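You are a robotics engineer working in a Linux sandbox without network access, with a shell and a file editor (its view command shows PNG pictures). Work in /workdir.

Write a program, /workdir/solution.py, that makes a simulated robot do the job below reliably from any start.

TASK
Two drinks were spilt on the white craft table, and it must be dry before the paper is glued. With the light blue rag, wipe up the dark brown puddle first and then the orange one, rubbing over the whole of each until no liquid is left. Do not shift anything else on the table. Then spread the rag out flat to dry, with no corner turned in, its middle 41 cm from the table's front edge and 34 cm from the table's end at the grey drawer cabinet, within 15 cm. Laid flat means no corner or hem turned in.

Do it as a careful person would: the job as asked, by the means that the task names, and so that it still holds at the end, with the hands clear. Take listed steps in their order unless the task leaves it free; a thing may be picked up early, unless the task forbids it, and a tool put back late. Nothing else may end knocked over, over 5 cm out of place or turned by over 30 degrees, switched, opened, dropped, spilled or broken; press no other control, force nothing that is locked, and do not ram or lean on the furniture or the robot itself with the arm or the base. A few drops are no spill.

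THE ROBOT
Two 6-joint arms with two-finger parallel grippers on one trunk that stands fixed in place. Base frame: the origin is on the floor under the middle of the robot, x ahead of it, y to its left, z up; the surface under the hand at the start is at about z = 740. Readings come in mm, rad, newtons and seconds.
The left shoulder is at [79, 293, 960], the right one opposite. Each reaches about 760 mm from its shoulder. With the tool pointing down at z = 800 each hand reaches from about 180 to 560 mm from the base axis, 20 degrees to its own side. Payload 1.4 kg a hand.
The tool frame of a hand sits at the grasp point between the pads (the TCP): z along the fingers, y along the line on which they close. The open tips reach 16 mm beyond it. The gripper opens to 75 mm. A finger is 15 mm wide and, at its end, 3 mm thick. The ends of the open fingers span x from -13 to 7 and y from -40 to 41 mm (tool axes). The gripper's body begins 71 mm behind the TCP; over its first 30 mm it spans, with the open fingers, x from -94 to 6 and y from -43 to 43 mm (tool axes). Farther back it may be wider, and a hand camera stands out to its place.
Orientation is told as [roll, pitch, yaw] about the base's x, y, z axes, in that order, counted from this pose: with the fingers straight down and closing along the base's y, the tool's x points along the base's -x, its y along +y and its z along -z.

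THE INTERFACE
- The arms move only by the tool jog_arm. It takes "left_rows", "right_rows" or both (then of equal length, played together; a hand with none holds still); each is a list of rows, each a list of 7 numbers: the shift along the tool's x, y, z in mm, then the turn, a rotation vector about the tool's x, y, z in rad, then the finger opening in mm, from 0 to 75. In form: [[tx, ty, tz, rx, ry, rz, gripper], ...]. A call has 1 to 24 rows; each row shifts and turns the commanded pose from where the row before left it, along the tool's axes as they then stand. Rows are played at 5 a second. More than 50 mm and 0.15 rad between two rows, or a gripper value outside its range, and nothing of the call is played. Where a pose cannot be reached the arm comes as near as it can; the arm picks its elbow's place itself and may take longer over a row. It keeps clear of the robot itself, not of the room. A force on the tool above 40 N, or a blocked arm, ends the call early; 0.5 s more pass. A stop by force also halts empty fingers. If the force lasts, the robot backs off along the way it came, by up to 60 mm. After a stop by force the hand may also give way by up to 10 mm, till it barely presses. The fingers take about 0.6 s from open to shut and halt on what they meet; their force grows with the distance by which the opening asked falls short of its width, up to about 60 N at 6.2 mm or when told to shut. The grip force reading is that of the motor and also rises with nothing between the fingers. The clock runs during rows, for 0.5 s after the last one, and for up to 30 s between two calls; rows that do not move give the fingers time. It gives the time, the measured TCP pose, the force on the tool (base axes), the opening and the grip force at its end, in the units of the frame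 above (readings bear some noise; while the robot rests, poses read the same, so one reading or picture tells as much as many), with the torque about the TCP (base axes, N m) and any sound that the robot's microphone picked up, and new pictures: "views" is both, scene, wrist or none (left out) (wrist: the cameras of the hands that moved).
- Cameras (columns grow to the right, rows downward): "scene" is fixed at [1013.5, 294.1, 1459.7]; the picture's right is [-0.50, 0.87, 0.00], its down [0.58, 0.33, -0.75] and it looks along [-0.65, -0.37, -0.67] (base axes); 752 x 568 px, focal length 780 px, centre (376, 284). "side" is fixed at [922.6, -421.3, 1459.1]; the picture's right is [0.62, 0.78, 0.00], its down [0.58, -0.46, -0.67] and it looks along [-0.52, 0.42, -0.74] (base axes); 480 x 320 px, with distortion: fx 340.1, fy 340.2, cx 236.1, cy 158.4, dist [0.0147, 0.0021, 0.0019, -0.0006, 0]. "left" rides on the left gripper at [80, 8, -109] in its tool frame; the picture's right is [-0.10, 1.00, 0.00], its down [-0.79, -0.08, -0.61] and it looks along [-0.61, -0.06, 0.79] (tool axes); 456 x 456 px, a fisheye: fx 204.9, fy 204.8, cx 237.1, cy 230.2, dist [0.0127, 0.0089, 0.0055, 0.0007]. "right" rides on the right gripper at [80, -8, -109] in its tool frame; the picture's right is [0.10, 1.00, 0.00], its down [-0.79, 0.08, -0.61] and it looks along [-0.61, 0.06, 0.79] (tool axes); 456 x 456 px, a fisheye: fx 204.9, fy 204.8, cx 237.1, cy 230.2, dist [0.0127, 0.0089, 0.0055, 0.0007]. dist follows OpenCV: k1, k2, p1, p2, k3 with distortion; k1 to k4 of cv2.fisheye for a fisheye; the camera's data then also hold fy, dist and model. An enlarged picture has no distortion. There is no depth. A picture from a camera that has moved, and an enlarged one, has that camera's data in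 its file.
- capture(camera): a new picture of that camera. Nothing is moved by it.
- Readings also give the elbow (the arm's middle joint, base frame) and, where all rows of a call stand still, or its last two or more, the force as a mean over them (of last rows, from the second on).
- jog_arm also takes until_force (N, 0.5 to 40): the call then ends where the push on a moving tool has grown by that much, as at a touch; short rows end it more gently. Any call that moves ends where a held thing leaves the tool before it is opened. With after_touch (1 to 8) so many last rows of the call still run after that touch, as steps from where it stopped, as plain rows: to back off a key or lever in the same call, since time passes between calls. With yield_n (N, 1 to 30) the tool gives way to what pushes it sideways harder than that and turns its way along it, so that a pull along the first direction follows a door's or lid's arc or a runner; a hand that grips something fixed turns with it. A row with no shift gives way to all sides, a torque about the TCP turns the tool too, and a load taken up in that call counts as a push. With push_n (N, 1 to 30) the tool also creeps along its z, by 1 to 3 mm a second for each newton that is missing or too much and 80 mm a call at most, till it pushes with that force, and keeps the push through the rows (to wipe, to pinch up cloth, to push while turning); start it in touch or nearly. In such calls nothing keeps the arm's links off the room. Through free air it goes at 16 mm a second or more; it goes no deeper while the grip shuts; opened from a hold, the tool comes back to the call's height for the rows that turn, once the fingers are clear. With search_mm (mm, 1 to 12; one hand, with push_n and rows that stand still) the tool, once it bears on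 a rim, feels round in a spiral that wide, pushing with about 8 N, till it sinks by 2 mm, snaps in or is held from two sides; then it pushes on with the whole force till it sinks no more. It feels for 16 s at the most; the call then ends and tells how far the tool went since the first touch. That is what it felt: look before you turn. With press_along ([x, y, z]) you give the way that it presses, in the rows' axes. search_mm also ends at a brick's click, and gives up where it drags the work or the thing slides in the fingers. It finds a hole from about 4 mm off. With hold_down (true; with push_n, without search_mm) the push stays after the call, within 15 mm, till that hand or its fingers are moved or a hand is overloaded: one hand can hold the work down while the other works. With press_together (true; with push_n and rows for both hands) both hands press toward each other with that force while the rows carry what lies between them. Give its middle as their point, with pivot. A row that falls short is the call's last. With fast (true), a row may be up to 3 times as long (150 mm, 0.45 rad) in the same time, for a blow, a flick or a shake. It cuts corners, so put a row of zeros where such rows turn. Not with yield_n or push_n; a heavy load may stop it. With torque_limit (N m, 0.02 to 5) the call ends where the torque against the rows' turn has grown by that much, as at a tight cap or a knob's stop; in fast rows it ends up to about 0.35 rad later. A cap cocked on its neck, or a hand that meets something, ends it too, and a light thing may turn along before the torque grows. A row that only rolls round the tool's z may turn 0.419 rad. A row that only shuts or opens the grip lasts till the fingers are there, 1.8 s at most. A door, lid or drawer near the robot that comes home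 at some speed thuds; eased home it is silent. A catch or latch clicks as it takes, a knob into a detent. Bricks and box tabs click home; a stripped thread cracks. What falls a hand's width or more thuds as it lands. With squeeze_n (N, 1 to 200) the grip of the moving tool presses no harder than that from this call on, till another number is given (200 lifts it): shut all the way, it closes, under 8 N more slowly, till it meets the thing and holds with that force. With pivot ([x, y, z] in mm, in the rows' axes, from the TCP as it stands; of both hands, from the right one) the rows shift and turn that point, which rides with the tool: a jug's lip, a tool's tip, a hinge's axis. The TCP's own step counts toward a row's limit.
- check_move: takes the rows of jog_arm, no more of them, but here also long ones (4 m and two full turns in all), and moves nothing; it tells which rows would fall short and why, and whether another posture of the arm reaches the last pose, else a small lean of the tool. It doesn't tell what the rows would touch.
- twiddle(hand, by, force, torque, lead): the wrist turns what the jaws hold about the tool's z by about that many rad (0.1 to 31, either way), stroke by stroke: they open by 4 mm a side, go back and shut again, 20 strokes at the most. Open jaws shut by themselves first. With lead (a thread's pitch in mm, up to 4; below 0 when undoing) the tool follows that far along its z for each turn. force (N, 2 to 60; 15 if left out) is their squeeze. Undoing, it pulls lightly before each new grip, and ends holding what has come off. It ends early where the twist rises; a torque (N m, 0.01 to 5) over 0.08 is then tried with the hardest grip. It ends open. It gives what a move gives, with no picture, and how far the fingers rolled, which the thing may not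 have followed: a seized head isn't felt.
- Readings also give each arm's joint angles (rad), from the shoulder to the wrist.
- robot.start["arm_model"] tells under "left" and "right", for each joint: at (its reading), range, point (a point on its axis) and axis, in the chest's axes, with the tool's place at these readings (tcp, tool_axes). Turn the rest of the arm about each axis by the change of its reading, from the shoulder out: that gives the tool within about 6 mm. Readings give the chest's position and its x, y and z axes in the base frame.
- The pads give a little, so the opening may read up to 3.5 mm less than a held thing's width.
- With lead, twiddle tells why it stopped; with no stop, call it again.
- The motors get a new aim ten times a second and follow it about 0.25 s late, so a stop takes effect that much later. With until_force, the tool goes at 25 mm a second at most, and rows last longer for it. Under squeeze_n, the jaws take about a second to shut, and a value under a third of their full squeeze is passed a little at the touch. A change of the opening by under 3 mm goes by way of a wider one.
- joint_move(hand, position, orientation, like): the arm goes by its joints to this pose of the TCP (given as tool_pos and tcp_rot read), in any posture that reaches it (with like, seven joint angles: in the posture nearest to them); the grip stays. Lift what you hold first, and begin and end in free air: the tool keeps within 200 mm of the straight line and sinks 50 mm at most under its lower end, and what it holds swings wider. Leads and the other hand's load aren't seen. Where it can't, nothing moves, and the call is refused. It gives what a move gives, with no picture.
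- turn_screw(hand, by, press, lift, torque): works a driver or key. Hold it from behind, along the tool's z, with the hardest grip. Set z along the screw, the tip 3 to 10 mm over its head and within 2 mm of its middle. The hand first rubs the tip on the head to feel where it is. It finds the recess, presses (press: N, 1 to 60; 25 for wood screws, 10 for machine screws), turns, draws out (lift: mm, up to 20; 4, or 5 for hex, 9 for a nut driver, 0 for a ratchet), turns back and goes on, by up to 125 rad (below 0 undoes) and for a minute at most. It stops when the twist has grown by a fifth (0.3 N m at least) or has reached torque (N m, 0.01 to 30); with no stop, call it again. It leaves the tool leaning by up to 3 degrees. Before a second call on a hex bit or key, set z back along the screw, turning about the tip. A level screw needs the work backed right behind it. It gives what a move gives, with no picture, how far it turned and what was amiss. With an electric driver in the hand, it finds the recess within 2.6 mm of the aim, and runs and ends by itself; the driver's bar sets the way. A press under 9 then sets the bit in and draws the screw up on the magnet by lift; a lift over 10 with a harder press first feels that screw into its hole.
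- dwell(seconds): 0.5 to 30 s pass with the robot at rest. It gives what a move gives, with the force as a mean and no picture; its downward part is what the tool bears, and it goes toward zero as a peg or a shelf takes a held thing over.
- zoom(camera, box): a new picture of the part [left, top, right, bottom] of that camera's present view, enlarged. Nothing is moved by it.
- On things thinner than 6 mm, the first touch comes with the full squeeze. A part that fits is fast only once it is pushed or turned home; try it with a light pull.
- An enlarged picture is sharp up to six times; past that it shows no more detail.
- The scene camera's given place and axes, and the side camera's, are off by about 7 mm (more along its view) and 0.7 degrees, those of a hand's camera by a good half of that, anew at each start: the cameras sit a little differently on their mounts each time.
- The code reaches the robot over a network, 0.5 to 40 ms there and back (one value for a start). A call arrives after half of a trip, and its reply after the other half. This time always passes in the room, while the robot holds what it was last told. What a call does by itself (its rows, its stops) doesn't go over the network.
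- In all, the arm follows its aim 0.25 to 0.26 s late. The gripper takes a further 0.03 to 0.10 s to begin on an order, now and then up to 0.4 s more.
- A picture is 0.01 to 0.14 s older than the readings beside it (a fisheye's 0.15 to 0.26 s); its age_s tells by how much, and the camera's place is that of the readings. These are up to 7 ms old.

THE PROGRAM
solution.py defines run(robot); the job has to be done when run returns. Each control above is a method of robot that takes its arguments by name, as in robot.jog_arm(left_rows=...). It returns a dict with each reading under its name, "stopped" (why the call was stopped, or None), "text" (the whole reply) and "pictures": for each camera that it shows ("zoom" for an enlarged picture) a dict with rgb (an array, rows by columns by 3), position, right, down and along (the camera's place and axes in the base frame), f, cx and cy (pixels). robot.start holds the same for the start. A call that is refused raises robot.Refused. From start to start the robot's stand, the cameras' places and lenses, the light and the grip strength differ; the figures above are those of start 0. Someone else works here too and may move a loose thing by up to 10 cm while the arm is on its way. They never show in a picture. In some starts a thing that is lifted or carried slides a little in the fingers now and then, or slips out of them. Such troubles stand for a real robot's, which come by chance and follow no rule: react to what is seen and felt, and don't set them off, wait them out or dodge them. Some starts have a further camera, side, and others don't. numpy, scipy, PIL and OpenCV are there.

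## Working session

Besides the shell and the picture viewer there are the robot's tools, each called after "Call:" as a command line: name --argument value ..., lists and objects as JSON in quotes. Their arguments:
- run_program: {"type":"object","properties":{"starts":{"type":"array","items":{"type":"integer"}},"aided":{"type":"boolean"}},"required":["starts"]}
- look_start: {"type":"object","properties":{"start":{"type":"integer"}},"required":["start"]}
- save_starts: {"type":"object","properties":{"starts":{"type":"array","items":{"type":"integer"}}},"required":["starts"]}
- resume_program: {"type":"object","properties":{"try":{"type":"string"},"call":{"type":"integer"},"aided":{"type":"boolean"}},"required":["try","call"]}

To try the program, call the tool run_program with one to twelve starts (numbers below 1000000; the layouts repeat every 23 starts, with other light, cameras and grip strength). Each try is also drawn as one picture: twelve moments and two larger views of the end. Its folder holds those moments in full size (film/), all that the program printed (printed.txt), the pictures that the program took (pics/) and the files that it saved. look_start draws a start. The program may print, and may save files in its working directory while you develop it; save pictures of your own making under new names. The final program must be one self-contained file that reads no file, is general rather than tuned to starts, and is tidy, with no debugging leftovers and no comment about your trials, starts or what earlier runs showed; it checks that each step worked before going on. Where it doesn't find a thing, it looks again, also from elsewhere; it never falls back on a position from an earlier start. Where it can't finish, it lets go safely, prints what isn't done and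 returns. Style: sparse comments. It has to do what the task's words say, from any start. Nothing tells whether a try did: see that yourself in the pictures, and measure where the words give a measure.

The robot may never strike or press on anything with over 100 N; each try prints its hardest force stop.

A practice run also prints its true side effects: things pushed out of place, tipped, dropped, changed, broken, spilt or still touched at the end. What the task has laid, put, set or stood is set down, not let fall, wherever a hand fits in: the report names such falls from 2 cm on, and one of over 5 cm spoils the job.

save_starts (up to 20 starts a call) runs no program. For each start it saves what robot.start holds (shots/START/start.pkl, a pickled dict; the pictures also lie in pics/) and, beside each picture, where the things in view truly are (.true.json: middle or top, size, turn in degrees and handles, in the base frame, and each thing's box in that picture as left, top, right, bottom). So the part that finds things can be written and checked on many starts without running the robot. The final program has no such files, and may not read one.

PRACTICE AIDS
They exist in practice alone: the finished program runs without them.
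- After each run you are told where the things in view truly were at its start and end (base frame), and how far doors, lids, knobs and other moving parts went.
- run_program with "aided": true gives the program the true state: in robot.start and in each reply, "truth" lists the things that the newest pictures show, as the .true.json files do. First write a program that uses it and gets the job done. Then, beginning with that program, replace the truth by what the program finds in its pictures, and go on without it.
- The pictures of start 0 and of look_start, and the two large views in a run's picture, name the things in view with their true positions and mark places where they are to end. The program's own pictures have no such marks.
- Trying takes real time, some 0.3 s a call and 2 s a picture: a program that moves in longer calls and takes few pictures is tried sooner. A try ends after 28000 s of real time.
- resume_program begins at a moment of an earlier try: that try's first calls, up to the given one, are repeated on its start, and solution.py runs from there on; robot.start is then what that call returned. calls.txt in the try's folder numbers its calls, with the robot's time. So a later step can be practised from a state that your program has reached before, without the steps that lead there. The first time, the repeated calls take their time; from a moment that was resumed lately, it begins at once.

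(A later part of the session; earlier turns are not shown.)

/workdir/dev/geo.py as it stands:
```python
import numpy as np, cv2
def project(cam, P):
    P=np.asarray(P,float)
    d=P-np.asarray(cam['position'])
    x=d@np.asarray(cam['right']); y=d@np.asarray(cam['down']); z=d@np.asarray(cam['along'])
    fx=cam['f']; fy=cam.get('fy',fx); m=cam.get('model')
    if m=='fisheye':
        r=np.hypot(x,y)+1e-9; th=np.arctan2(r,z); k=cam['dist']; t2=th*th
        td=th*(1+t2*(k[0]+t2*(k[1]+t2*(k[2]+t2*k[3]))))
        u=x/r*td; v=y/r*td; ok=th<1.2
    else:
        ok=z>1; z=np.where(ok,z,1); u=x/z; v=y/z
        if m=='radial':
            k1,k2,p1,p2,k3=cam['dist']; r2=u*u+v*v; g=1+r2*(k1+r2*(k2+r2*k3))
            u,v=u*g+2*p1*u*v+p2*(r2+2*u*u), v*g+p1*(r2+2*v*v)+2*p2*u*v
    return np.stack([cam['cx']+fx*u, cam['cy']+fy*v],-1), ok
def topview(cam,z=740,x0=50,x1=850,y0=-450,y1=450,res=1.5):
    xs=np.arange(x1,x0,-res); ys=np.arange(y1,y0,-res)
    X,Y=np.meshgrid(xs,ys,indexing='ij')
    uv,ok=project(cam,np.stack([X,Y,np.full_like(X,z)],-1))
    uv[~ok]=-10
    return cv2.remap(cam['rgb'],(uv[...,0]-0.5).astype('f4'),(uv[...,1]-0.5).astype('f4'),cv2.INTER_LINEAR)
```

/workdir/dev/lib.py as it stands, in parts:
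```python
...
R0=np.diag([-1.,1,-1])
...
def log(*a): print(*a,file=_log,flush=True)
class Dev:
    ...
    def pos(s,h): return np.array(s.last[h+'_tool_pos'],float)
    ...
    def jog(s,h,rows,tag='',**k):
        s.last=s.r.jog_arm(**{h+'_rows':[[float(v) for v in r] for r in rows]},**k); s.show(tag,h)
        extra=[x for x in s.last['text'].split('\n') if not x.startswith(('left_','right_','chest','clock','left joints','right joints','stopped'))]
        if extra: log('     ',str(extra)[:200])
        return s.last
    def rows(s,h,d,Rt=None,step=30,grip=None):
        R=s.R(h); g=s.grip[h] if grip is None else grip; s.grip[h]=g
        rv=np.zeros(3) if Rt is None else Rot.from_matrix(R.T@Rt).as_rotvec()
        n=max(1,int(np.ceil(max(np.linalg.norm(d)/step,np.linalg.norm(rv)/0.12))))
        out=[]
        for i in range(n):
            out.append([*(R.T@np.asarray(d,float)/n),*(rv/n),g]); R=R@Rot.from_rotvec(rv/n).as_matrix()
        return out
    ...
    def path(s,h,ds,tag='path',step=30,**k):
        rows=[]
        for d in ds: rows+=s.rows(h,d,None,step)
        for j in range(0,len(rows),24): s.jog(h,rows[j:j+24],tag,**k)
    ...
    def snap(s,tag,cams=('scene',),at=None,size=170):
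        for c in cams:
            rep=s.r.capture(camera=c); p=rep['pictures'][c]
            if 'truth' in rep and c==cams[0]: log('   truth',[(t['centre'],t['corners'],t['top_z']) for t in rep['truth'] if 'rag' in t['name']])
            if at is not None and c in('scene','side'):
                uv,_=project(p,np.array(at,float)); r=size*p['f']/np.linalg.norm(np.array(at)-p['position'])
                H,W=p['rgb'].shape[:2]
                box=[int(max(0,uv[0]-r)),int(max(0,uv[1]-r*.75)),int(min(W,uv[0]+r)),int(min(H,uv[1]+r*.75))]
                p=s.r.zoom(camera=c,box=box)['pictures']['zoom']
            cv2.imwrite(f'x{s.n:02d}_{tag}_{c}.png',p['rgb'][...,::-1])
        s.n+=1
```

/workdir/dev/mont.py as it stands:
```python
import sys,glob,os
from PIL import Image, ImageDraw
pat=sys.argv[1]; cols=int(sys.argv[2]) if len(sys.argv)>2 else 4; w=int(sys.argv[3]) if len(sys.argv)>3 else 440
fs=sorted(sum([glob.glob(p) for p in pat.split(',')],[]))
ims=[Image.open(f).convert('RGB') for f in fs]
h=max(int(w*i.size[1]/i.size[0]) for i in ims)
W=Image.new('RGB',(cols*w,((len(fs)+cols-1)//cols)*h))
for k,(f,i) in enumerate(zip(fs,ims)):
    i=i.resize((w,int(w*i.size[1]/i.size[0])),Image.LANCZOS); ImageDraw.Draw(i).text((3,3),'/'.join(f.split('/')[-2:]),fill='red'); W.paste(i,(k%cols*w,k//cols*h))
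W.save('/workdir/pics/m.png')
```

Call:
save_starts --starts '[5000,5001,5002,5003,5004,5005,5006,5007,5008,5009,5010,5011,5012,5013,5014,5015,5016,5017,5018,5019]'

```text
shots/5000: start.pkl, pics/000_scene.true.json, pics/000_right.true.json, pics/000_left.true.json, pics/000_side.true.json
shots/5001: start.pkl, pics/000_scene.true.json, pics/000_right.true.json, pics/000_left.true.json, pics/000_side.true.json
shots/5002: start.pkl, pics/000_scene.true.json, pics/000_right.true.json, pics/000_left.true.json, pics/000_side.true.json
shots/5003: start.pkl, pics/000_scene.true.json, pics/000_right.true.json, pics/000_left.true.json, pics/000_side.true.json
shots/5004: start.pkl, pics/000_scene.true.json, pics/000_right.true.json, pics/000_left.true.json, pics/000_side.true.json
shots/5005: start.pkl, pics/000_scene.true.json, pics/000_right.true.json, pics/000_left.true.json, pics/000_side.true.json
shots/5006: start.pkl, pics/000_scene.true.json, pics/000_right.true.json, pics/000_left.true.json, pics/000_side.true.json
shots/5007: start.pkl, pics/000_scene.true.json, pics/000_right.true.json, pics/000_left.true.json, pics/000_side.true.json
shots/5008: start.pkl, pics/000_scene.true.json, pics/000_right.true.json, pics/000_left.true.json, pics/000_side.true.json
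shots/5009: start.pkl, pics/000_scene.true.json, pics/000_right.true.json, pics/000_left.true.json, pics/000_side.true.json
shots/5010: start.pkl, pics/000_scene.true.json, pics/000_right.true.json, pics/000_left.true.json, pics/000_side.true.json
shots/5011: start.pkl, pics/000_scene.true.json, pics/000_right.true.json, pics/000_left.true.json, pics/000_side.true.json
shots/5012: start.pkl, pics/000_scene.true.json, pics/000_right.true.json, pics/000_left.true.json, pics/000_side.true.json
shots/5013: start.pkl, pics/000_scene.true.json, pics/000_right.true.json, pics/000_left.true.json, pics/000_side.true.json
shots/5014: start.pkl, pics/000_scene.true.json, pics/000_right.true.json, pics/000_left.true.json, pics/000_side.true.json
shots/5015: start.pkl, pics/000_scene.true.json, pics/000_right.true.json, pics/000_left.true.json, pics/000_side.true.json
shots/5016: start.pkl, pics/000_scene.true.json, pics/000_right.true.json, pics/000_left.true.json, pics/000_side.true.json
shots/5017: start.pkl, pics/000_scene.true.json, pics/000_right.true.json, pics/000_left.true.json, pics/000_side.true.json
shots/5018: start.pkl, pics/000_scene.true.json, pics/000_right.true.json, pics/000_left.true.json, pics/000_side.true.json
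shots/5019: start.pkl, pics/000_scene.true.json, pics/000_right.true.json, pics/000_left.true.json, pics/000_side.true.json
```

Call:
save_starts --starts '[700000,700001,700002,700003,700004,700005,700006,700007,700008,700009,700010,700011,700012,700013,700014,700015,700016,700017,700018,700019]'

```text
shots/700000: start.pkl, pics/000_scene.true.json, pics/000_right.true.json, pics/000_left.true.json, pics/000_side.true.json
shots/700001: start.pkl, pics/000_scene.true.json, pics/000_right.true.json, pics/000_left.true.json, pics/000_side.true.json
shots/700002: start.pkl, pics/000_scene.true.json, pics/000_right.true.json, pics/000_left.true.json, pics/000_side.true.json
shots/700003: start.pkl, pics/000_scene.true.json, pics/000_right.true.json, pics/000_left.true.json, pics/000_side.true.json
shots/700004: start.pkl, pics/000_scene.true.json, pics/000_right.true.json, pics/000_left.true.json, pics/000_side.true.json
shots/700005: start.pkl, pics/000_scene.true.json, pics/000_right.true.json, pics/000_left.true.json, pics/000_side.true.json
shots/700006: start.pkl, pics/000_scene.true.json, pics/000_right.true.json, pics/000_left.true.json, pics/000_side.true.json
shots/700007: start.pkl, pics/000_scene.true.json, pics/000_right.true.json, pics/000_left.true.json, pics/000_side.true.json
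shots/700008: start.pkl, pics/000_scene.true.json, pics/000_right.true.json, pics/000_left.true.json, pics/000_side.true.json
shots/700009: start.pkl, pics/000_scene.true.json, pics/000_right.true.json, pics/000_left.true.json, pics/000_side.true.json
shots/700010: start.pkl, pics/000_scene.true.json, pics/000_right.true.json, pics/000_left.true.json, pics/000_side.true.json
shots/700011: start.pkl, pics/000_scene.true.json, pics/000_right.true.json, pics/000_left.true.json, pics/000_side.true.json
shots/700012: start.pkl, pics/000_scene.true.json, pics/000_right.true.json, pics/000_left.true.json, pics/000_side.true.json
shots/700013: start.pkl, pics/000_scene.true.json, pics/000_right.true.json, pics/000_left.true.json, pics/000_side.true.json
shots/700014: start.pkl, pics/000_scene.true.json, pics/000_right.true.json, pics/000_left.true.json, pics/000_side.true.json
shots/700015: start.pkl, pics/000_scene.true.json, pics/000_right.true.json, pics/000_left.true.json, pics/000_side.true.json
shots/700016: start.pkl, pics/000_scene.true.json, pics/000_right.true.json, pics/000_left.true.json, pics/000_side.true.json
shots/700017: start.pkl, pics/000_scene.true.json, pics/000_right.true.json, pics/000_left.true.json, pics/000_side.true.json
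shots/700018: start.pkl, pics/000_scene.true.json, pics/000_right.true.json, pics/000_left.true.json, pics/000_side.true.json
shots/700019: start.pkl, pics/000_scene.true.json, pics/000_right.true.json, pics/000_left.true.json, pics/000_side.true.json
```

```bash
cd /workdir
python3 - <<'E'
import pickle, json, glob, collections
c=collections.Counter()
for f in glob.glob('shots/*/start.pkl'):
    d=pickle.load(open(f,'rb')); t=json.load(open(f.replace('start.pkl','pics/000_left.true.json')))
    c[(tuple((k,p['rgb'].shape[:2],p.get('model')) for k,p in d['pictures'].items()),)]+=1
    c[str([(th.get('centre') or th.get('top')) for th in t['things'] if 'rag' in th['name'] or 'table' in th['name']])]+=1
for k,v in c.items(): print(v,k)
E
python3 dev/mont.py 'shots/7000*/pics/000_scene.png' 5 380
```

```text
83 ((('scene', (568, 752), None), ('right', (456, 456), 'fisheye'), ('left', (456, 456), 'fisheye'), ('side', (320, 480), 'radial')),)
14 [[489.0, 266.0, 743.0], [535.0, 20.0, 740.0]]
14 [[539.0, 216.0, 743.0], [585.0, -30.0, 740.0]]
55 [[489.0, 216.0, 743.0], [535.0, -30.0, 740.0]]
```

View /workdir/pics/m.png

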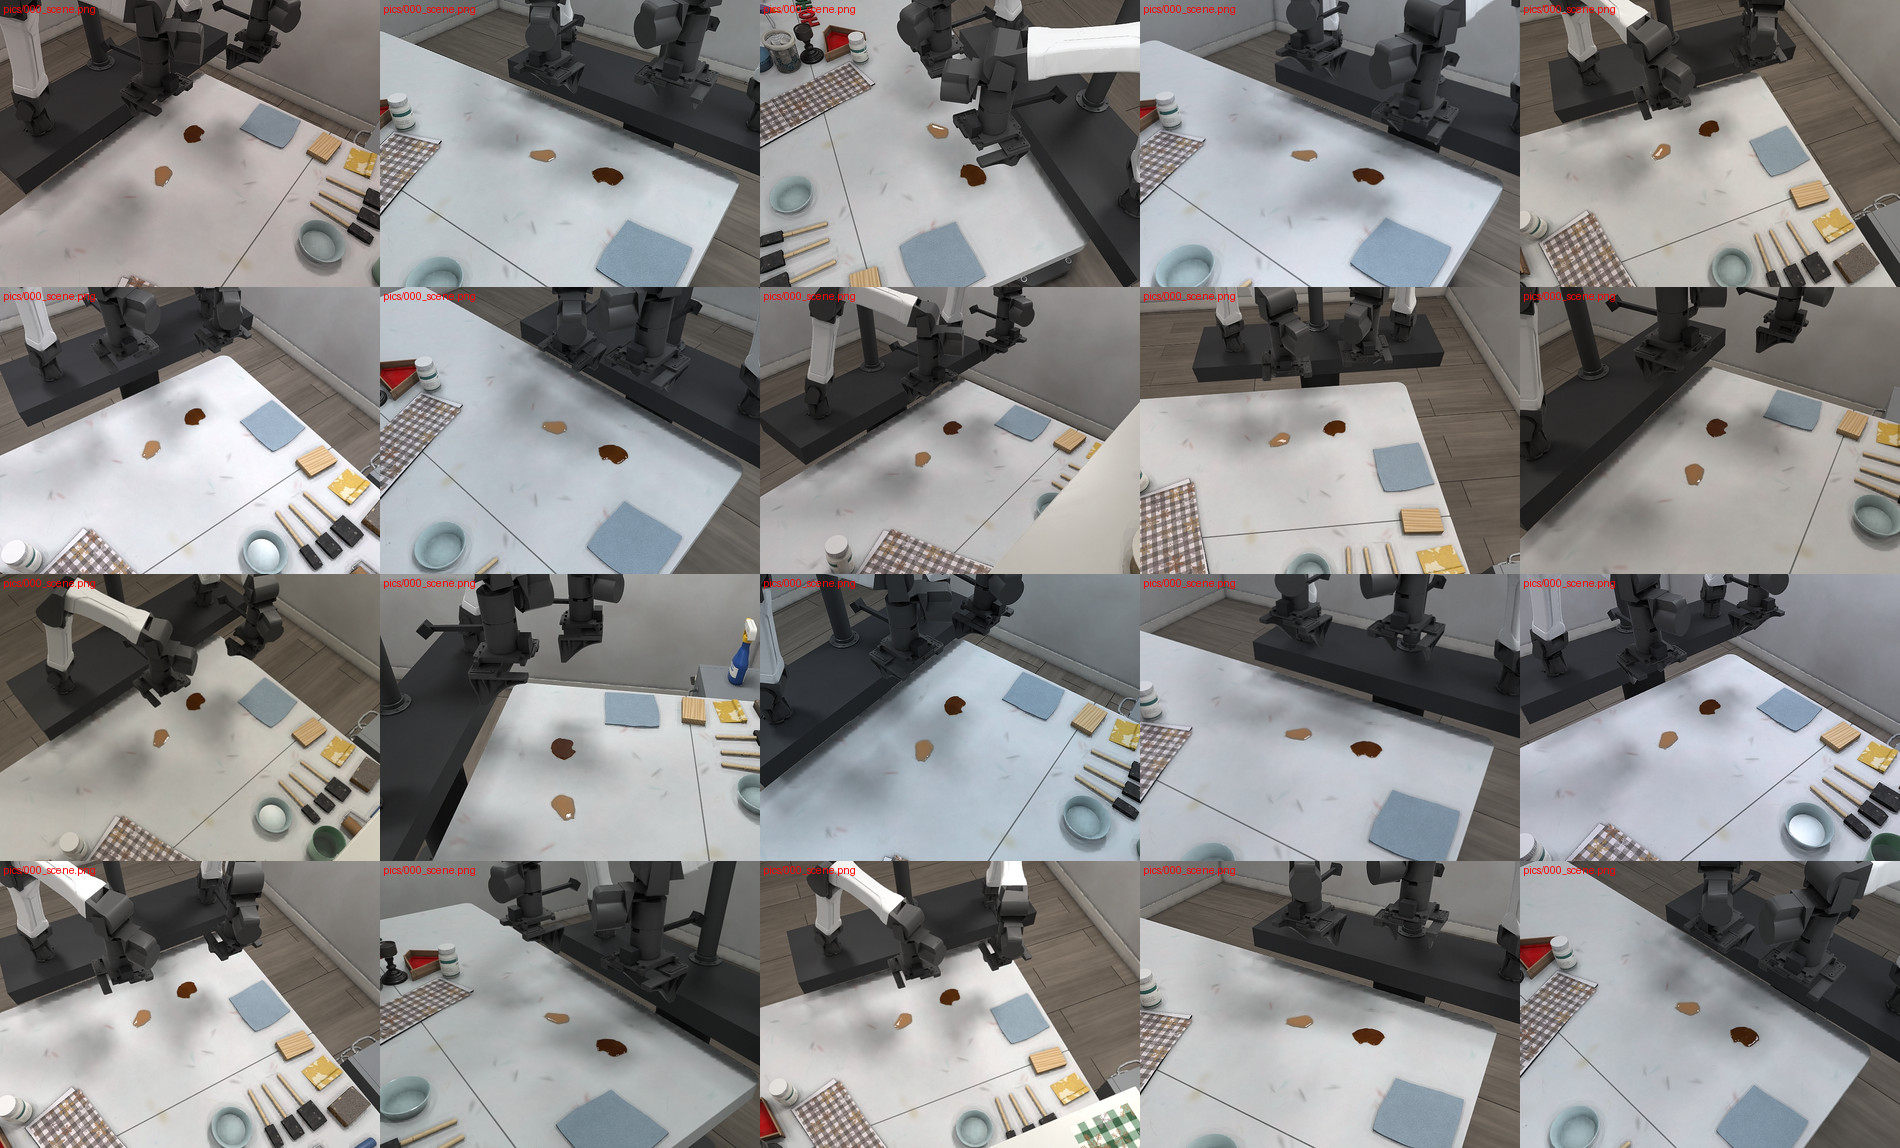

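```bash
cd /workdir; cat > dev/stat.py <<'E'
import sys; sys.path.insert(0,'dev')
from geo import *
import pickle, glob, json
from scipy import ndimage as ndi
res=2; x1=850; y1=450
out={c:[] for c in ('scene','side','left','right')}
cols={k:[] for k in('rag','brown','orange','block','dish')}
for f in sorted(glob.glob('shots/*/start.pkl')):
    d=pickle.load(open(f,'rb')); t=json.load(open(f.replace('start.pkl','pics/000_left.true.json')))
    T=np.array([th['top'] for th in t['things'] if 'table' in th['name']][0][:2])
    for c,p in d['pictures'].items():
        im=topview(p,z=741,res=res).astype('f4')
        px=lambda q:(int((x1-q[0])/res),int((y1-q[1])/res))
        reg=im[125:325,100:350].reshape(-1,3); L=reg.mean(1); w=np.median(reg[L>np.percentile(L,60)],0)
        n=(cv2.GaussianBlur(im,(0,0),1)+3)/(w+3); warm=np.log(n[...,0]/n[...,2])
        row=[]
        for name,off,m in (('rag',(-46,246),warm<-0.13),('brown',(-215,55),warm>.3),('orange',(-180,-125),warm>.3)):
            m=ndi.binary_fill_holes(ndi.binary_closing(m,iterations=2)); lab,k=ndi.label(m); i,j=px(T+off)
            sub=lab[i-15:i+15,j-15:j+15]; ids=sub[sub>0]
            if len(ids)==0: row+=[np.nan]*3; continue
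            b=lab==np.bincount(ids).argmax(); ii,jj=np.nonzero(b)
            row+=[x1-ii.mean()*res-T[0],y1-jj.mean()*res-T[1],b.sum()*res*res]
            q=np.median(n[b],0); cols[name].append([np.log(q[0]/q[2]),np.log(q[1]/q[2]),q.mean(),q[1]])
        if c in('scene','side'):
          for name,off in(('block',(127,255)),('dish',(240,-45))):
            i,j=px(T+off); q=np.median(n[i-8:i+8,j-8:j+8].reshape(-1,3),0)
            if q.mean()>.2 and abs(np.log(q[0]/q[2]))>.08: cols[name].append([np.log(q[0]/q[2]),np.log(q[1]/q[2]),q.mean(),q[1]])
        out[c].append(row)
np.set_printoptions(precision=2,suppress=True,linewidth=150)
for c,v in out.items():
    v=np.array(v); print(c,'miss',np.isnan(v).sum(0)[::3]); print(np.nanpercentile(v,[0,5,50,95,100],axis=0).round())
for k,v in cols.items(): print(k,len(v)); print(np.percentile(v,[0,2,50,98,100],axis=0).T)
E
python3 dev/stat.py
```

```text
scene miss [0 0 0]
[[  -80.   225. 18068.  -250.    38.  1464.  -214.  -140.  1944.]
 [  -61.   228. 20258.  -231.    44.  3198.  -199.  -133.  2044.]
 [  -45.   246. 21956.  -212.    60.  3432.  -180.  -119.  2220.]
 [  -29.   260. 22979.  -195.    74.  3606.  -164.  -106.  2339.]
 [  -23.   267. 23792.  -187.    80.  3712.  -157.   -93.  2396.]]
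side miss [0 0 1]
[[  -65.   228. 17952.  -232.    42.   604.  -198.  -134.  1588.]
 [  -56.   236. 20228.  -225.    47.  1922.  -192.  -130.  1715.]
 [  -46.   246. 21340.  -214.    61.  3316.  -182.  -119.  2082.]
 [  -37.   260. 22474.  -201.    71.  3512.  -171.  -107.  2232.]
 [  -29.   264. 23060.  -188.    91.  3584.  -161.  -104.  2292.]]
left miss [0 0 0]
[[  -98.   189.  4664.  -234.    34.  2756.  -213.  -158.  1604.]
 [  -64.   200.  7213.  -232.    44.  3086.  -207.  -146.  1848.]
 [  -47.   234. 17828.  -217.    57.  3400.  -184.  -123.  2192.]
 [  -24.   250. 22226.  -200.    77.  3607.  -165.   -96.  2428.]
 [  -16.   290. 24652.  -195.    84.  3764.  -152.   -76.  2620.]]
right miss [0 0 0]
[[  -88.   216.  7956.  -234.    39.  2708.  -196.  -134.  1832.]
 [  -72.   227. 15166.  -226.    44.  3093.  -193.  -131.  2098.]
 [  -45.   255. 21332.  -213.    62.  3392.  -181.  -118.  2244.]
 [    0.   331. 30213.  -197.    97.  3980.  -167.   -93.  2421.]
 [   13.   342. 32228.  -187.   102.  4292.  -162.   -86.  2496.]]
rag 332
[[-0.26 -0.19 -0.18 -0.17 -0.16]
 [-0.11 -0.08 -0.07 -0.07 -0.07]
 [ 0.72  0.73  0.76  0.81  0.91]
 [ 0.72  0.74  0.77  0.82  0.93]]
brown 332
[[0.27 0.54 1.35 1.76 1.83]
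 [0.09 0.22 0.75 1.09 1.18]
 [0.19 0.19 0.23 0.34 0.51]
 [0.16 0.17 0.21 0.32 0.49]]
orange 331
[[0.41 0.53 0.62 0.65 0.66]
 [0.2  0.28 0.33 0.36 0.37]
 [0.54 0.55 0.57 0.61 0.71]
 [0.54 0.54 0.57 0.61 0.7 ]]
block 116
[[0.31 0.42 0.45 0.47 0.48]
 [0.24 0.26 0.28 0.3  0.31]
 [0.68 0.75 0.81 0.86 0.86]
 [0.7  0.78 0.82 0.87 0.88]]
dish 104
[[-0.12 -0.11 -0.1  -0.08 -0.08]
 [-0.02 -0.01 -0.    0.    0.01]
 [ 0.58  0.71  0.79  0.88  0.89]
 [ 0.6   0.74  0.82  0.91  0.91]]
```

```bash
cd /workdir; cat > dev/e3.py <<'E'
def orient(yaw,tilt): return Rot.from_euler('xyz',[0,-tilt,yaw]).as_matrix()@R0
TIP=np.array([-3,0,16.])
class Arm:
    def __init__(s,d,h):
        s.d=d; s.h=h; s.R=d.R(h); s.base=np.array([60,300 if h=='left' else -300.]); s.open=75; s.heading=np.zeros(2)
    def tip(s): return s.d.pos(s.h)+s.d.R(s.h)@TIP
    def stretch(s,p,R,z):
        w=np.array([*p,z])+R@(np.array([-44,0,-240.4])-TIP)
        return np.hypot(np.linalg.norm(w[:2]-s.base)-20,w[2]-960)/516
    def posture(s,pts):
        far=max(pts,key=lambda p:np.linalg.norm(p-s.base))-s.base; yaw=np.arctan2(far[1],far[0])
        for t in np.arange(0,.51,.05):
            R=orient(yaw,t)
            if max(s.stretch(p,R,800) for p in pts)<.96: break
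        log('posture',s.h,round(yaw,2),round(t,2)); return R
    def shift(s,dv,Rt=None,step=35,tag='',**k):
        rv=np.zeros(3) if Rt is None else Rot.from_matrix(s.R.T@Rt).as_rotvec()
        n=max(1,int(np.ceil(max(np.linalg.norm(dv)/step,np.linalg.norm(rv)/0.12)))); n=min(n,24); rows=[]
        for i in range(n):
            rows.append([*(s.R.T@np.asarray(dv,float)/n),*(rv/n),s.open]); s.R=s.R@Rot.from_rotvec(rv/n).as_matrix()
        s.d.jog(s.h,rows,tag,**k)
    def move(s,p,R,tag='move'):
        s.shift(np.array(p)-R@TIP-s.d.pos(s.h),R,tag=tag)
    def push(s): return dict(push_n=5,press_along=[float(v) for v in s.R.T@[0,0,-1]])
    def press(s,p,R):
        s.open=50
        s.move([*p,860],R); s.move([*p,810],R); s.d.snap('hover',(s.h,))
        s.shift([*(p-s.tip()[:2]),765-s.tip()[2]],step=15,tag='down')
        for i in range(2):
            s.d.jog(s.h,[[0]*6+[s.open]]*6,'press',**s.push()); log('   tip',s.tip().round(1))
        s.heading=np.zeros(2); s.d.snap('press',(s.h,'scene'))
    def drag(s,p):
        dv=p-s.tip()[:2]; u=dv/np.linalg.norm(dv)
        s.shift([*(dv+10*(u-s.heading)),0],step=15,tag='drag',**s.push()); s.heading=u
        e=s.tip()[:2]-p; log('   err along',round(e@u,1),'across',round(e@[-u[1],u[0]],1),'tipz',s.tip()[2].round(1),'u',u.round(1))
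    def lift(s):
        s.d.snap('held',(s.h,))
        s.shift([*(-10*s.heading),0],tag='ease',**s.push())
        s.shift([0,0,80],step=15,tag='lift')
    def park(s):
        sg=np.sign(s.base[1]); s.move([330,sg*270,1000],orient(-sg*.5,.3),'park')
def run(robot):
    d=Dev(robot); L=Arm(d,'left'); R=Arm(d,'right'); ALL=('scene','side','left','right')
    def rag():
        for c in ('scene','side'):
            for t in robot.capture(camera=c)['truth']:
                if 'rag' in t['name']: return np.array(t['centre'][:2])
    T=np.array([t['top'][:2] for t in robot.start['truth'] if 'table' in t['name']][0])
    b=T+[-214,60]; o=T+[-181,-119]
    R.park()
    c=rag(); L.press(c,L.posture([c,b+[40,-40],b+[155,-10]]))
    L.drag(b+[0,160]); L.drag(b+[0,-30])
    for dx,dy in((-30,45),(-30,-30),(0,45),(30,-30),(30,45),(45,0),(-45,0)): L.drag(b+[dx,dy])
    L.drag(b+[155,-10]); L.lift(); L.park(); d.snap('rest',ALL)
    c=rag(); R.press(c,R.posture([c,o,T]))
    R.drag(o+[-30,-40])
    for dx,dy in((-30,45),(0,-45),(0,45),(30,-45),(30,45),(45,0),(-45,0)): R.drag(o+[dx,dy])
    R.drag(T); R.lift(); R.park(); d.snap('end',ALL)
    for i in range(3):
        robot.dwell(seconds=6); d.snap('dry',('scene',))
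E
cat dev/geo.py dev/lib.py dev/e3.py > solution.py
```

```text
(no output)
```

Call:
run_program --starts '[3,7]' --aided true

```text
start 3: the program ran to its end; ended at 94 s after 60 calls; force stops 1, the hardest at 40 N; side effects: none; picture: runs/009_start3/film.png
truly, at the start (base frame, mm): blue rag middle [539.0, 216.0, 743.0]; left of the table top [585.0, -30.0, 740.0], turned -90.0 degrees
truly, at the end (base frame, mm): blue rag middle [419.0, -44.0, 744.0]; left of the table top [585.0, -30.0, 740.0], turned -90.0 degrees; decoupage glue lid middle [533.0, -552.0, 832.0], turned -110.0 degrees; decoupage glue jar middle [533.0, -552.0, 788.0], turned -110.0 degrees

start 7: the program ran to its end; ended at 90 s after 60 calls; force stops 0; side effects: none; picture: runs/009_start7/film.png
truly, at the start (base frame, mm): blue rag middle [489.0, 266.0, 743.0]; left of the table top [535.0, 20.0, 740.0], turned -90.0 degrees
truly, at the end (base frame, mm): blue rag middle [491.0, -57.0, 745.0]; left of the table top [535.0, 20.0, 740.0], turned -90.0 degrees; decoupage glue lid middle [483.0, -502.0, 832.0], turned -110.0 degrees; decoupage glue jar middle [483.0, -502.0, 788.0], turned -110.0 degrees; long gingham paper middle [639.0, -381.0, 745.0]; pine shelf block middle [662.0, 275.0, 749.0], turned -94.0 degrees
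```

```bash
cd /workdir; r=$(ls -d runs/*start3 | tail -1); cut -c1-150 $r/log.txt | sed 's/ w=.* g=[0-9.]* / /'; python3 dev/mont.py "$r/x*.png" 6 330
```

```text
park       t=1.9 p=[323.9, -273.0, 1013.8] r=[-0.003, -0.293, 0.494] F=[2.7, 1.0, 2.9] 
posture left -0.54 0.35
move       t=4.1 p=[527.6, 220.3, 876.5] r=[0.004, -0.347, -0.541] F=[-8.5, 0.3, -0.9] 
move       t=5.1 p=[537.8, 218.5, 827.6] r=[0.009, -0.362, -0.543] F=[3.4, -0.3, 1.1] 
   truth [([539.0, 216.0, 743.0], [[615.0, 147.0, 746.0], [604.0, 294.0, 743.0], [457.0, 286.0, 743.0], [469.0, 139.0, 743.0]], 746.0)]
down       t=6.5 p=[533.3, 220.0, 779.8] r=[0.011, -0.362, -0.543] F=[5.6, -2.8, 1.2] 
press      t=8.3 p=[532.7, 220.1, 761.5] r=[0.011, -0.362, -0.543] F=[0.3, -0.3, 1.6] 
   tip [540.  215.9 747.6]
press      t=10.0 p=[536.0, 219.5, 758.6] r=[0.014, -0.375, -0.545] F=[-2.4, -0.4, 5.0] 
   tip [543.5 215.2 744.8]
   truth [([542.0, 215.0, 743.0], [[619.0, 146.0, 746.0], [608.0, 293.0, 743.0], [461.0, 286.0, 743.0], [472.0, 138.0, 743.0]], 747.0)]
drag       t=13.3 p=[415.3, 177.8, 756.3] r=[0.067, -0.6, -0.553] F=[3.8, 2.0, 9.7] 
   err along -51.6 across 25.0 tipz 744.8 u [-1.  -0.1]
drag       t=16.5 p=[331.5, 6.7, 757.9] r=[0.026, -0.469, -0.52] F=[1.8, 4.2, 8.3] 
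   err along 7.2 across -29.9 tipz 745.0 u [-0.3 -1. ]
drag       t=18.4 p=[342.3, 64.3, 757.9] r=[-0.051, -0.553, -0.539] F=[0.9, -5.0, 8.8] 
   err along -16.9 across -10.4 tipz 745.9 u [0. 1.]
drag       t=20.2 p=[323.7, 19.1, 757.5] r=[0.025, -0.477, -0.522] F=[0.3, 6.6, 10.3] 
   err along -12.8 across -10.8 tipz 744.7 u [-0.2 -1. ]
drag       t=22.1 p=[366.2, 74.0, 758.2] r=[-0.038, -0.503, -0.545] F=[-0.2, -3.7, 7.8] 
   err along -3.8 across -6.8 tipz 745.6 u [0.5 0.8]
drag       t=23.9 p=[375.1, 24.3, 758.5] r=[0.025, -0.393, -0.541] F=[-4.3, 7.5, 8.1] 
   err along -25.2 across -9.6 tipz 744.9 u [ 0.4 -0.9]
drag       t=25.6 p=[402.6, 66.8, 758.1] r=[-0.028, -0.476, -0.548] F=[2.0, -5.2, 7.6] 
   err along -10.0 across -13.7 tipz 745.3 u [0.3 0.9]
drag       t=26.9 p=[402.7, 46.6, 758.0] r=[0.033, -0.417, -0.537] F=[-1.5, 5.3, 9.0] 
   err along -13.0 across -3.1 tipz 744.6 u [ 0.2 -1. ]
drag       t=28.9 p=[333.0, 13.9, 756.8] r=[0.009, -0.546, -0.52] F=[5.0, -0.6, 8.1] 
   err along -13.3 across 23.5 tipz 744.7 u [-1.  -0.1]
drag       t=32.3 p=[495.2, 41.8, 758.3] r=[-0.009, -0.402, -0.545] F=[-8.4, 4.2, 8.0] 
   err along -22.1 across 18.4 tipz 744.7 u [1.  0.1]
   truth [([495.0, 33.0, 744.0], [[572.0, 98.0, 743.0], [426.0, 104.0, 743.0], [408.0, -8.0, 744.0], [548.0, -47.0, 746.0]], 768.0)]
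ease       t=33.1 p=[494.3, 41.1, 758.3] r=[-0.009, -0.42, -0.545] F=[4.0, -2.5, 5.7] 
lift       t=34.8 p=[475.1, 53.3, 806.8] r=[-0.007, -0.333, -0.544] F=[-0.1, -0.2, -2.3] 
park       t=37.4 p=[328.2, 273.1, 1019.5] r=[0.002, -0.287, -0.498] F=[-0.8, -1.2, -4.0] 
   truth [([488.0, 41.0, 744.0], [[562.0, 109.0, 744.0], [415.0, 116.0, 743.0], [408.0, -9.0, 743.0], [551.0, -38.0, 746.0]], 762.0)]
posture right 0.48 0.5
move       t=40.6 p=[477.4, 33.1, 875.9] r=[0.0, -0.504, 0.478] F=[1.8, 2.0, 0.3] 
move       t=41.5 p=[481.5, 38.7, 826.5] r=[0.002, -0.511, 0.478] F=[2.5, 1.0, 1.6] 
   truth [([488.0, 41.0, 744.0], [[562.0, 109.0, 744.0], [415.0, 116.0, 743.0], [408.0, -9.0, 743.0], [551.0, -38.0, 746.0]], 762.0)]
down       t=42.9 p=[479.7, 37.2, 779.0] r=[0.002, -0.51, 0.478] F=[-2.3, -1.3, 1.9] 
press      t=44.7 p=[480.7, 38.3, 763.3] r=[0.002, -0.513, 0.476] F=[-2.0, -3.3, 3.0] 
   tip [490.   43.1 750.8]
press      t=46.4 p=[484.6, 41.7, 761.5] r=[0.009, -0.538, 0.474] F=[-3.6, -2.5, 5.8] 
   tip [494.1  46.7 749.3]
   truth [([491.0, 44.0, 744.0], [[568.0, 110.0, 744.0], [421.0, 122.0, 743.0], [410.0, -13.0, 743.0], [553.0, -36.0, 746.0]], 758.0)]
drag       t=51.4 p=[432.7, -161.9, 762.5] r=[0.033, -0.867, 0.489] F=[0.9, 0.6, -0.1] stopped in row 19 (right hand): the arm was blocke
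      ['stops so far: 1']
   err along -62.7 across 47.7 tipz 754.4 u [-0.5 -0.9]
drag       t=53.4 p=[382.2, -93.3, 758.4] r=[0.01, -0.948, 0.47] F=[2.1, -1.1, 7.0] 
      ['stops so far: 1']
   err along -7.1 across -26.6 tipz 751.5 u [-0.8  0.6]
drag       t=55.7 p=[413.5, -195.3, 761.2] r=[0.149, -1.005, 0.368] F=[2.2, 11.1, 13.3] 
      ['stops so far: 1']
   err along -4.5 across 23.0 tipz 755.3 u [ 0.1 -1. ]
drag       t=57.9 p=[379.2, -114.6, 757.4] r=[-0.004, -0.981, 0.469] F=[-0.3, -4.8, 6.8] 
      ['stops so far: 1']
   err along -0.8 across 12.0 tipz 751.0 u [-0.3  1. ]
drag       t=60.0 p=[413.1, -191.2, 754.8] r=[0.129, -0.962, 0.489] F=[-3.3, 9.2, 10.0] 
      ['stops so far: 1']
   err along -14.2 across -3.0 tipz 748.2 u [ 0.4 -0.9]
drag       t=61.6 p=[414.6, -183.2, 758.6] r=[-0.012, -0.918, 0.494] F=[-0.3, -0.9, 0.6] stopped in row 6 (right hand): the force on the 
      ['stops so far: 2, the hardest at 40 N']
   err along -72.8 across -1.7 tipz 751.3 u [0.1 1. ]
drag       t=62.7 p=[439.1, -157.7, 764.2] r=[-0.01, -0.915, 0.497] F=[-2.0, -1.7, 1.3] 
      ['stops so far: 2, the hardest at 40 N']
   err along 0.3 across -3.5 tipz 756.8 u [0.6 0.8]
drag       t=64.9 p=[400.5, -149.0, 790.6] r=[-0.391, -1.185, 0.848] F=[8.1, -3.2, 19.5] 
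      ['stops so far: 2, the hardest at 40 N']
   err along -55.7 across -8.2 tipz 787.8 u [-1.  0.]
drag       t=68.4 p=[520.8, -43.8, 780.3] r=[-0.007, -0.914, 0.495] F=[-4.0, -2.5, 2.4] 
      ['stops so far: 2, the hardest at 40 N']
   err along -46.8 across 22.4 tipz 772.9 u [0.8 0.5]
   truth [([419.0, -44.0, 744.0], [[513.0, -81.0, 747.0], [447.0, 49.0, 744.0], [317.0, -22.0, 743.0], [371.0, -107.0, 743.0]], 765.0)]
ease       t=69.2 p=[515.8, -46.6, 775.8] r=[-0.007, -0.911, 0.496] F=[2.3, 0.3, 0.7] 
      ['stops so far: 2, the hardest at 40 N']
lift       t=71.0 p=[487.9, -62.3, 841.8] r=[-0.007, -0.908, 0.494] F=[5.2, 3.5, -3.2] 
      ['stops so far: 2, the hardest at 40 N']
park       t=73.5 p=[283.0, -299.3, 907.4] r=[-0.019, -0.705, 0.52] F=[-0.7, 0.9, 0.7] 
      ['stops so far: 2, the hardest at 40 N']
   truth [([419.0, -44.0, 744.0], [[513.0, -81.0, 747.0], [447.0, 49.0, 744.0], [317.0, -22.0, 743.0], [371.0, -107.0, 743.0]], 765.0)]
   truth [([419.0, -44.0, 744.0], [[513.0, -81.0, 747.0], [447.0, 49.0, 744.0], [317.0, -22.0, 743.0], [371.0, -107.0, 743.0]], 765.0)]
   truth [([419.0, -44.0, 744.0], [[513.0, -81.0, 747.0], [447.0, 49.0, 744.0], [317.0, -22.0, 743.0], [371.0, -107.0, 743.0]], 765.0)]
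   truth [([419.0, -44.0, 744.0], [[513.0, -81.0, 747.0], [447.0, 49.0, 744.0], [317.0, -22.0, 743.0], [371.0, -107.0, 743.0]], 765.0)]
```

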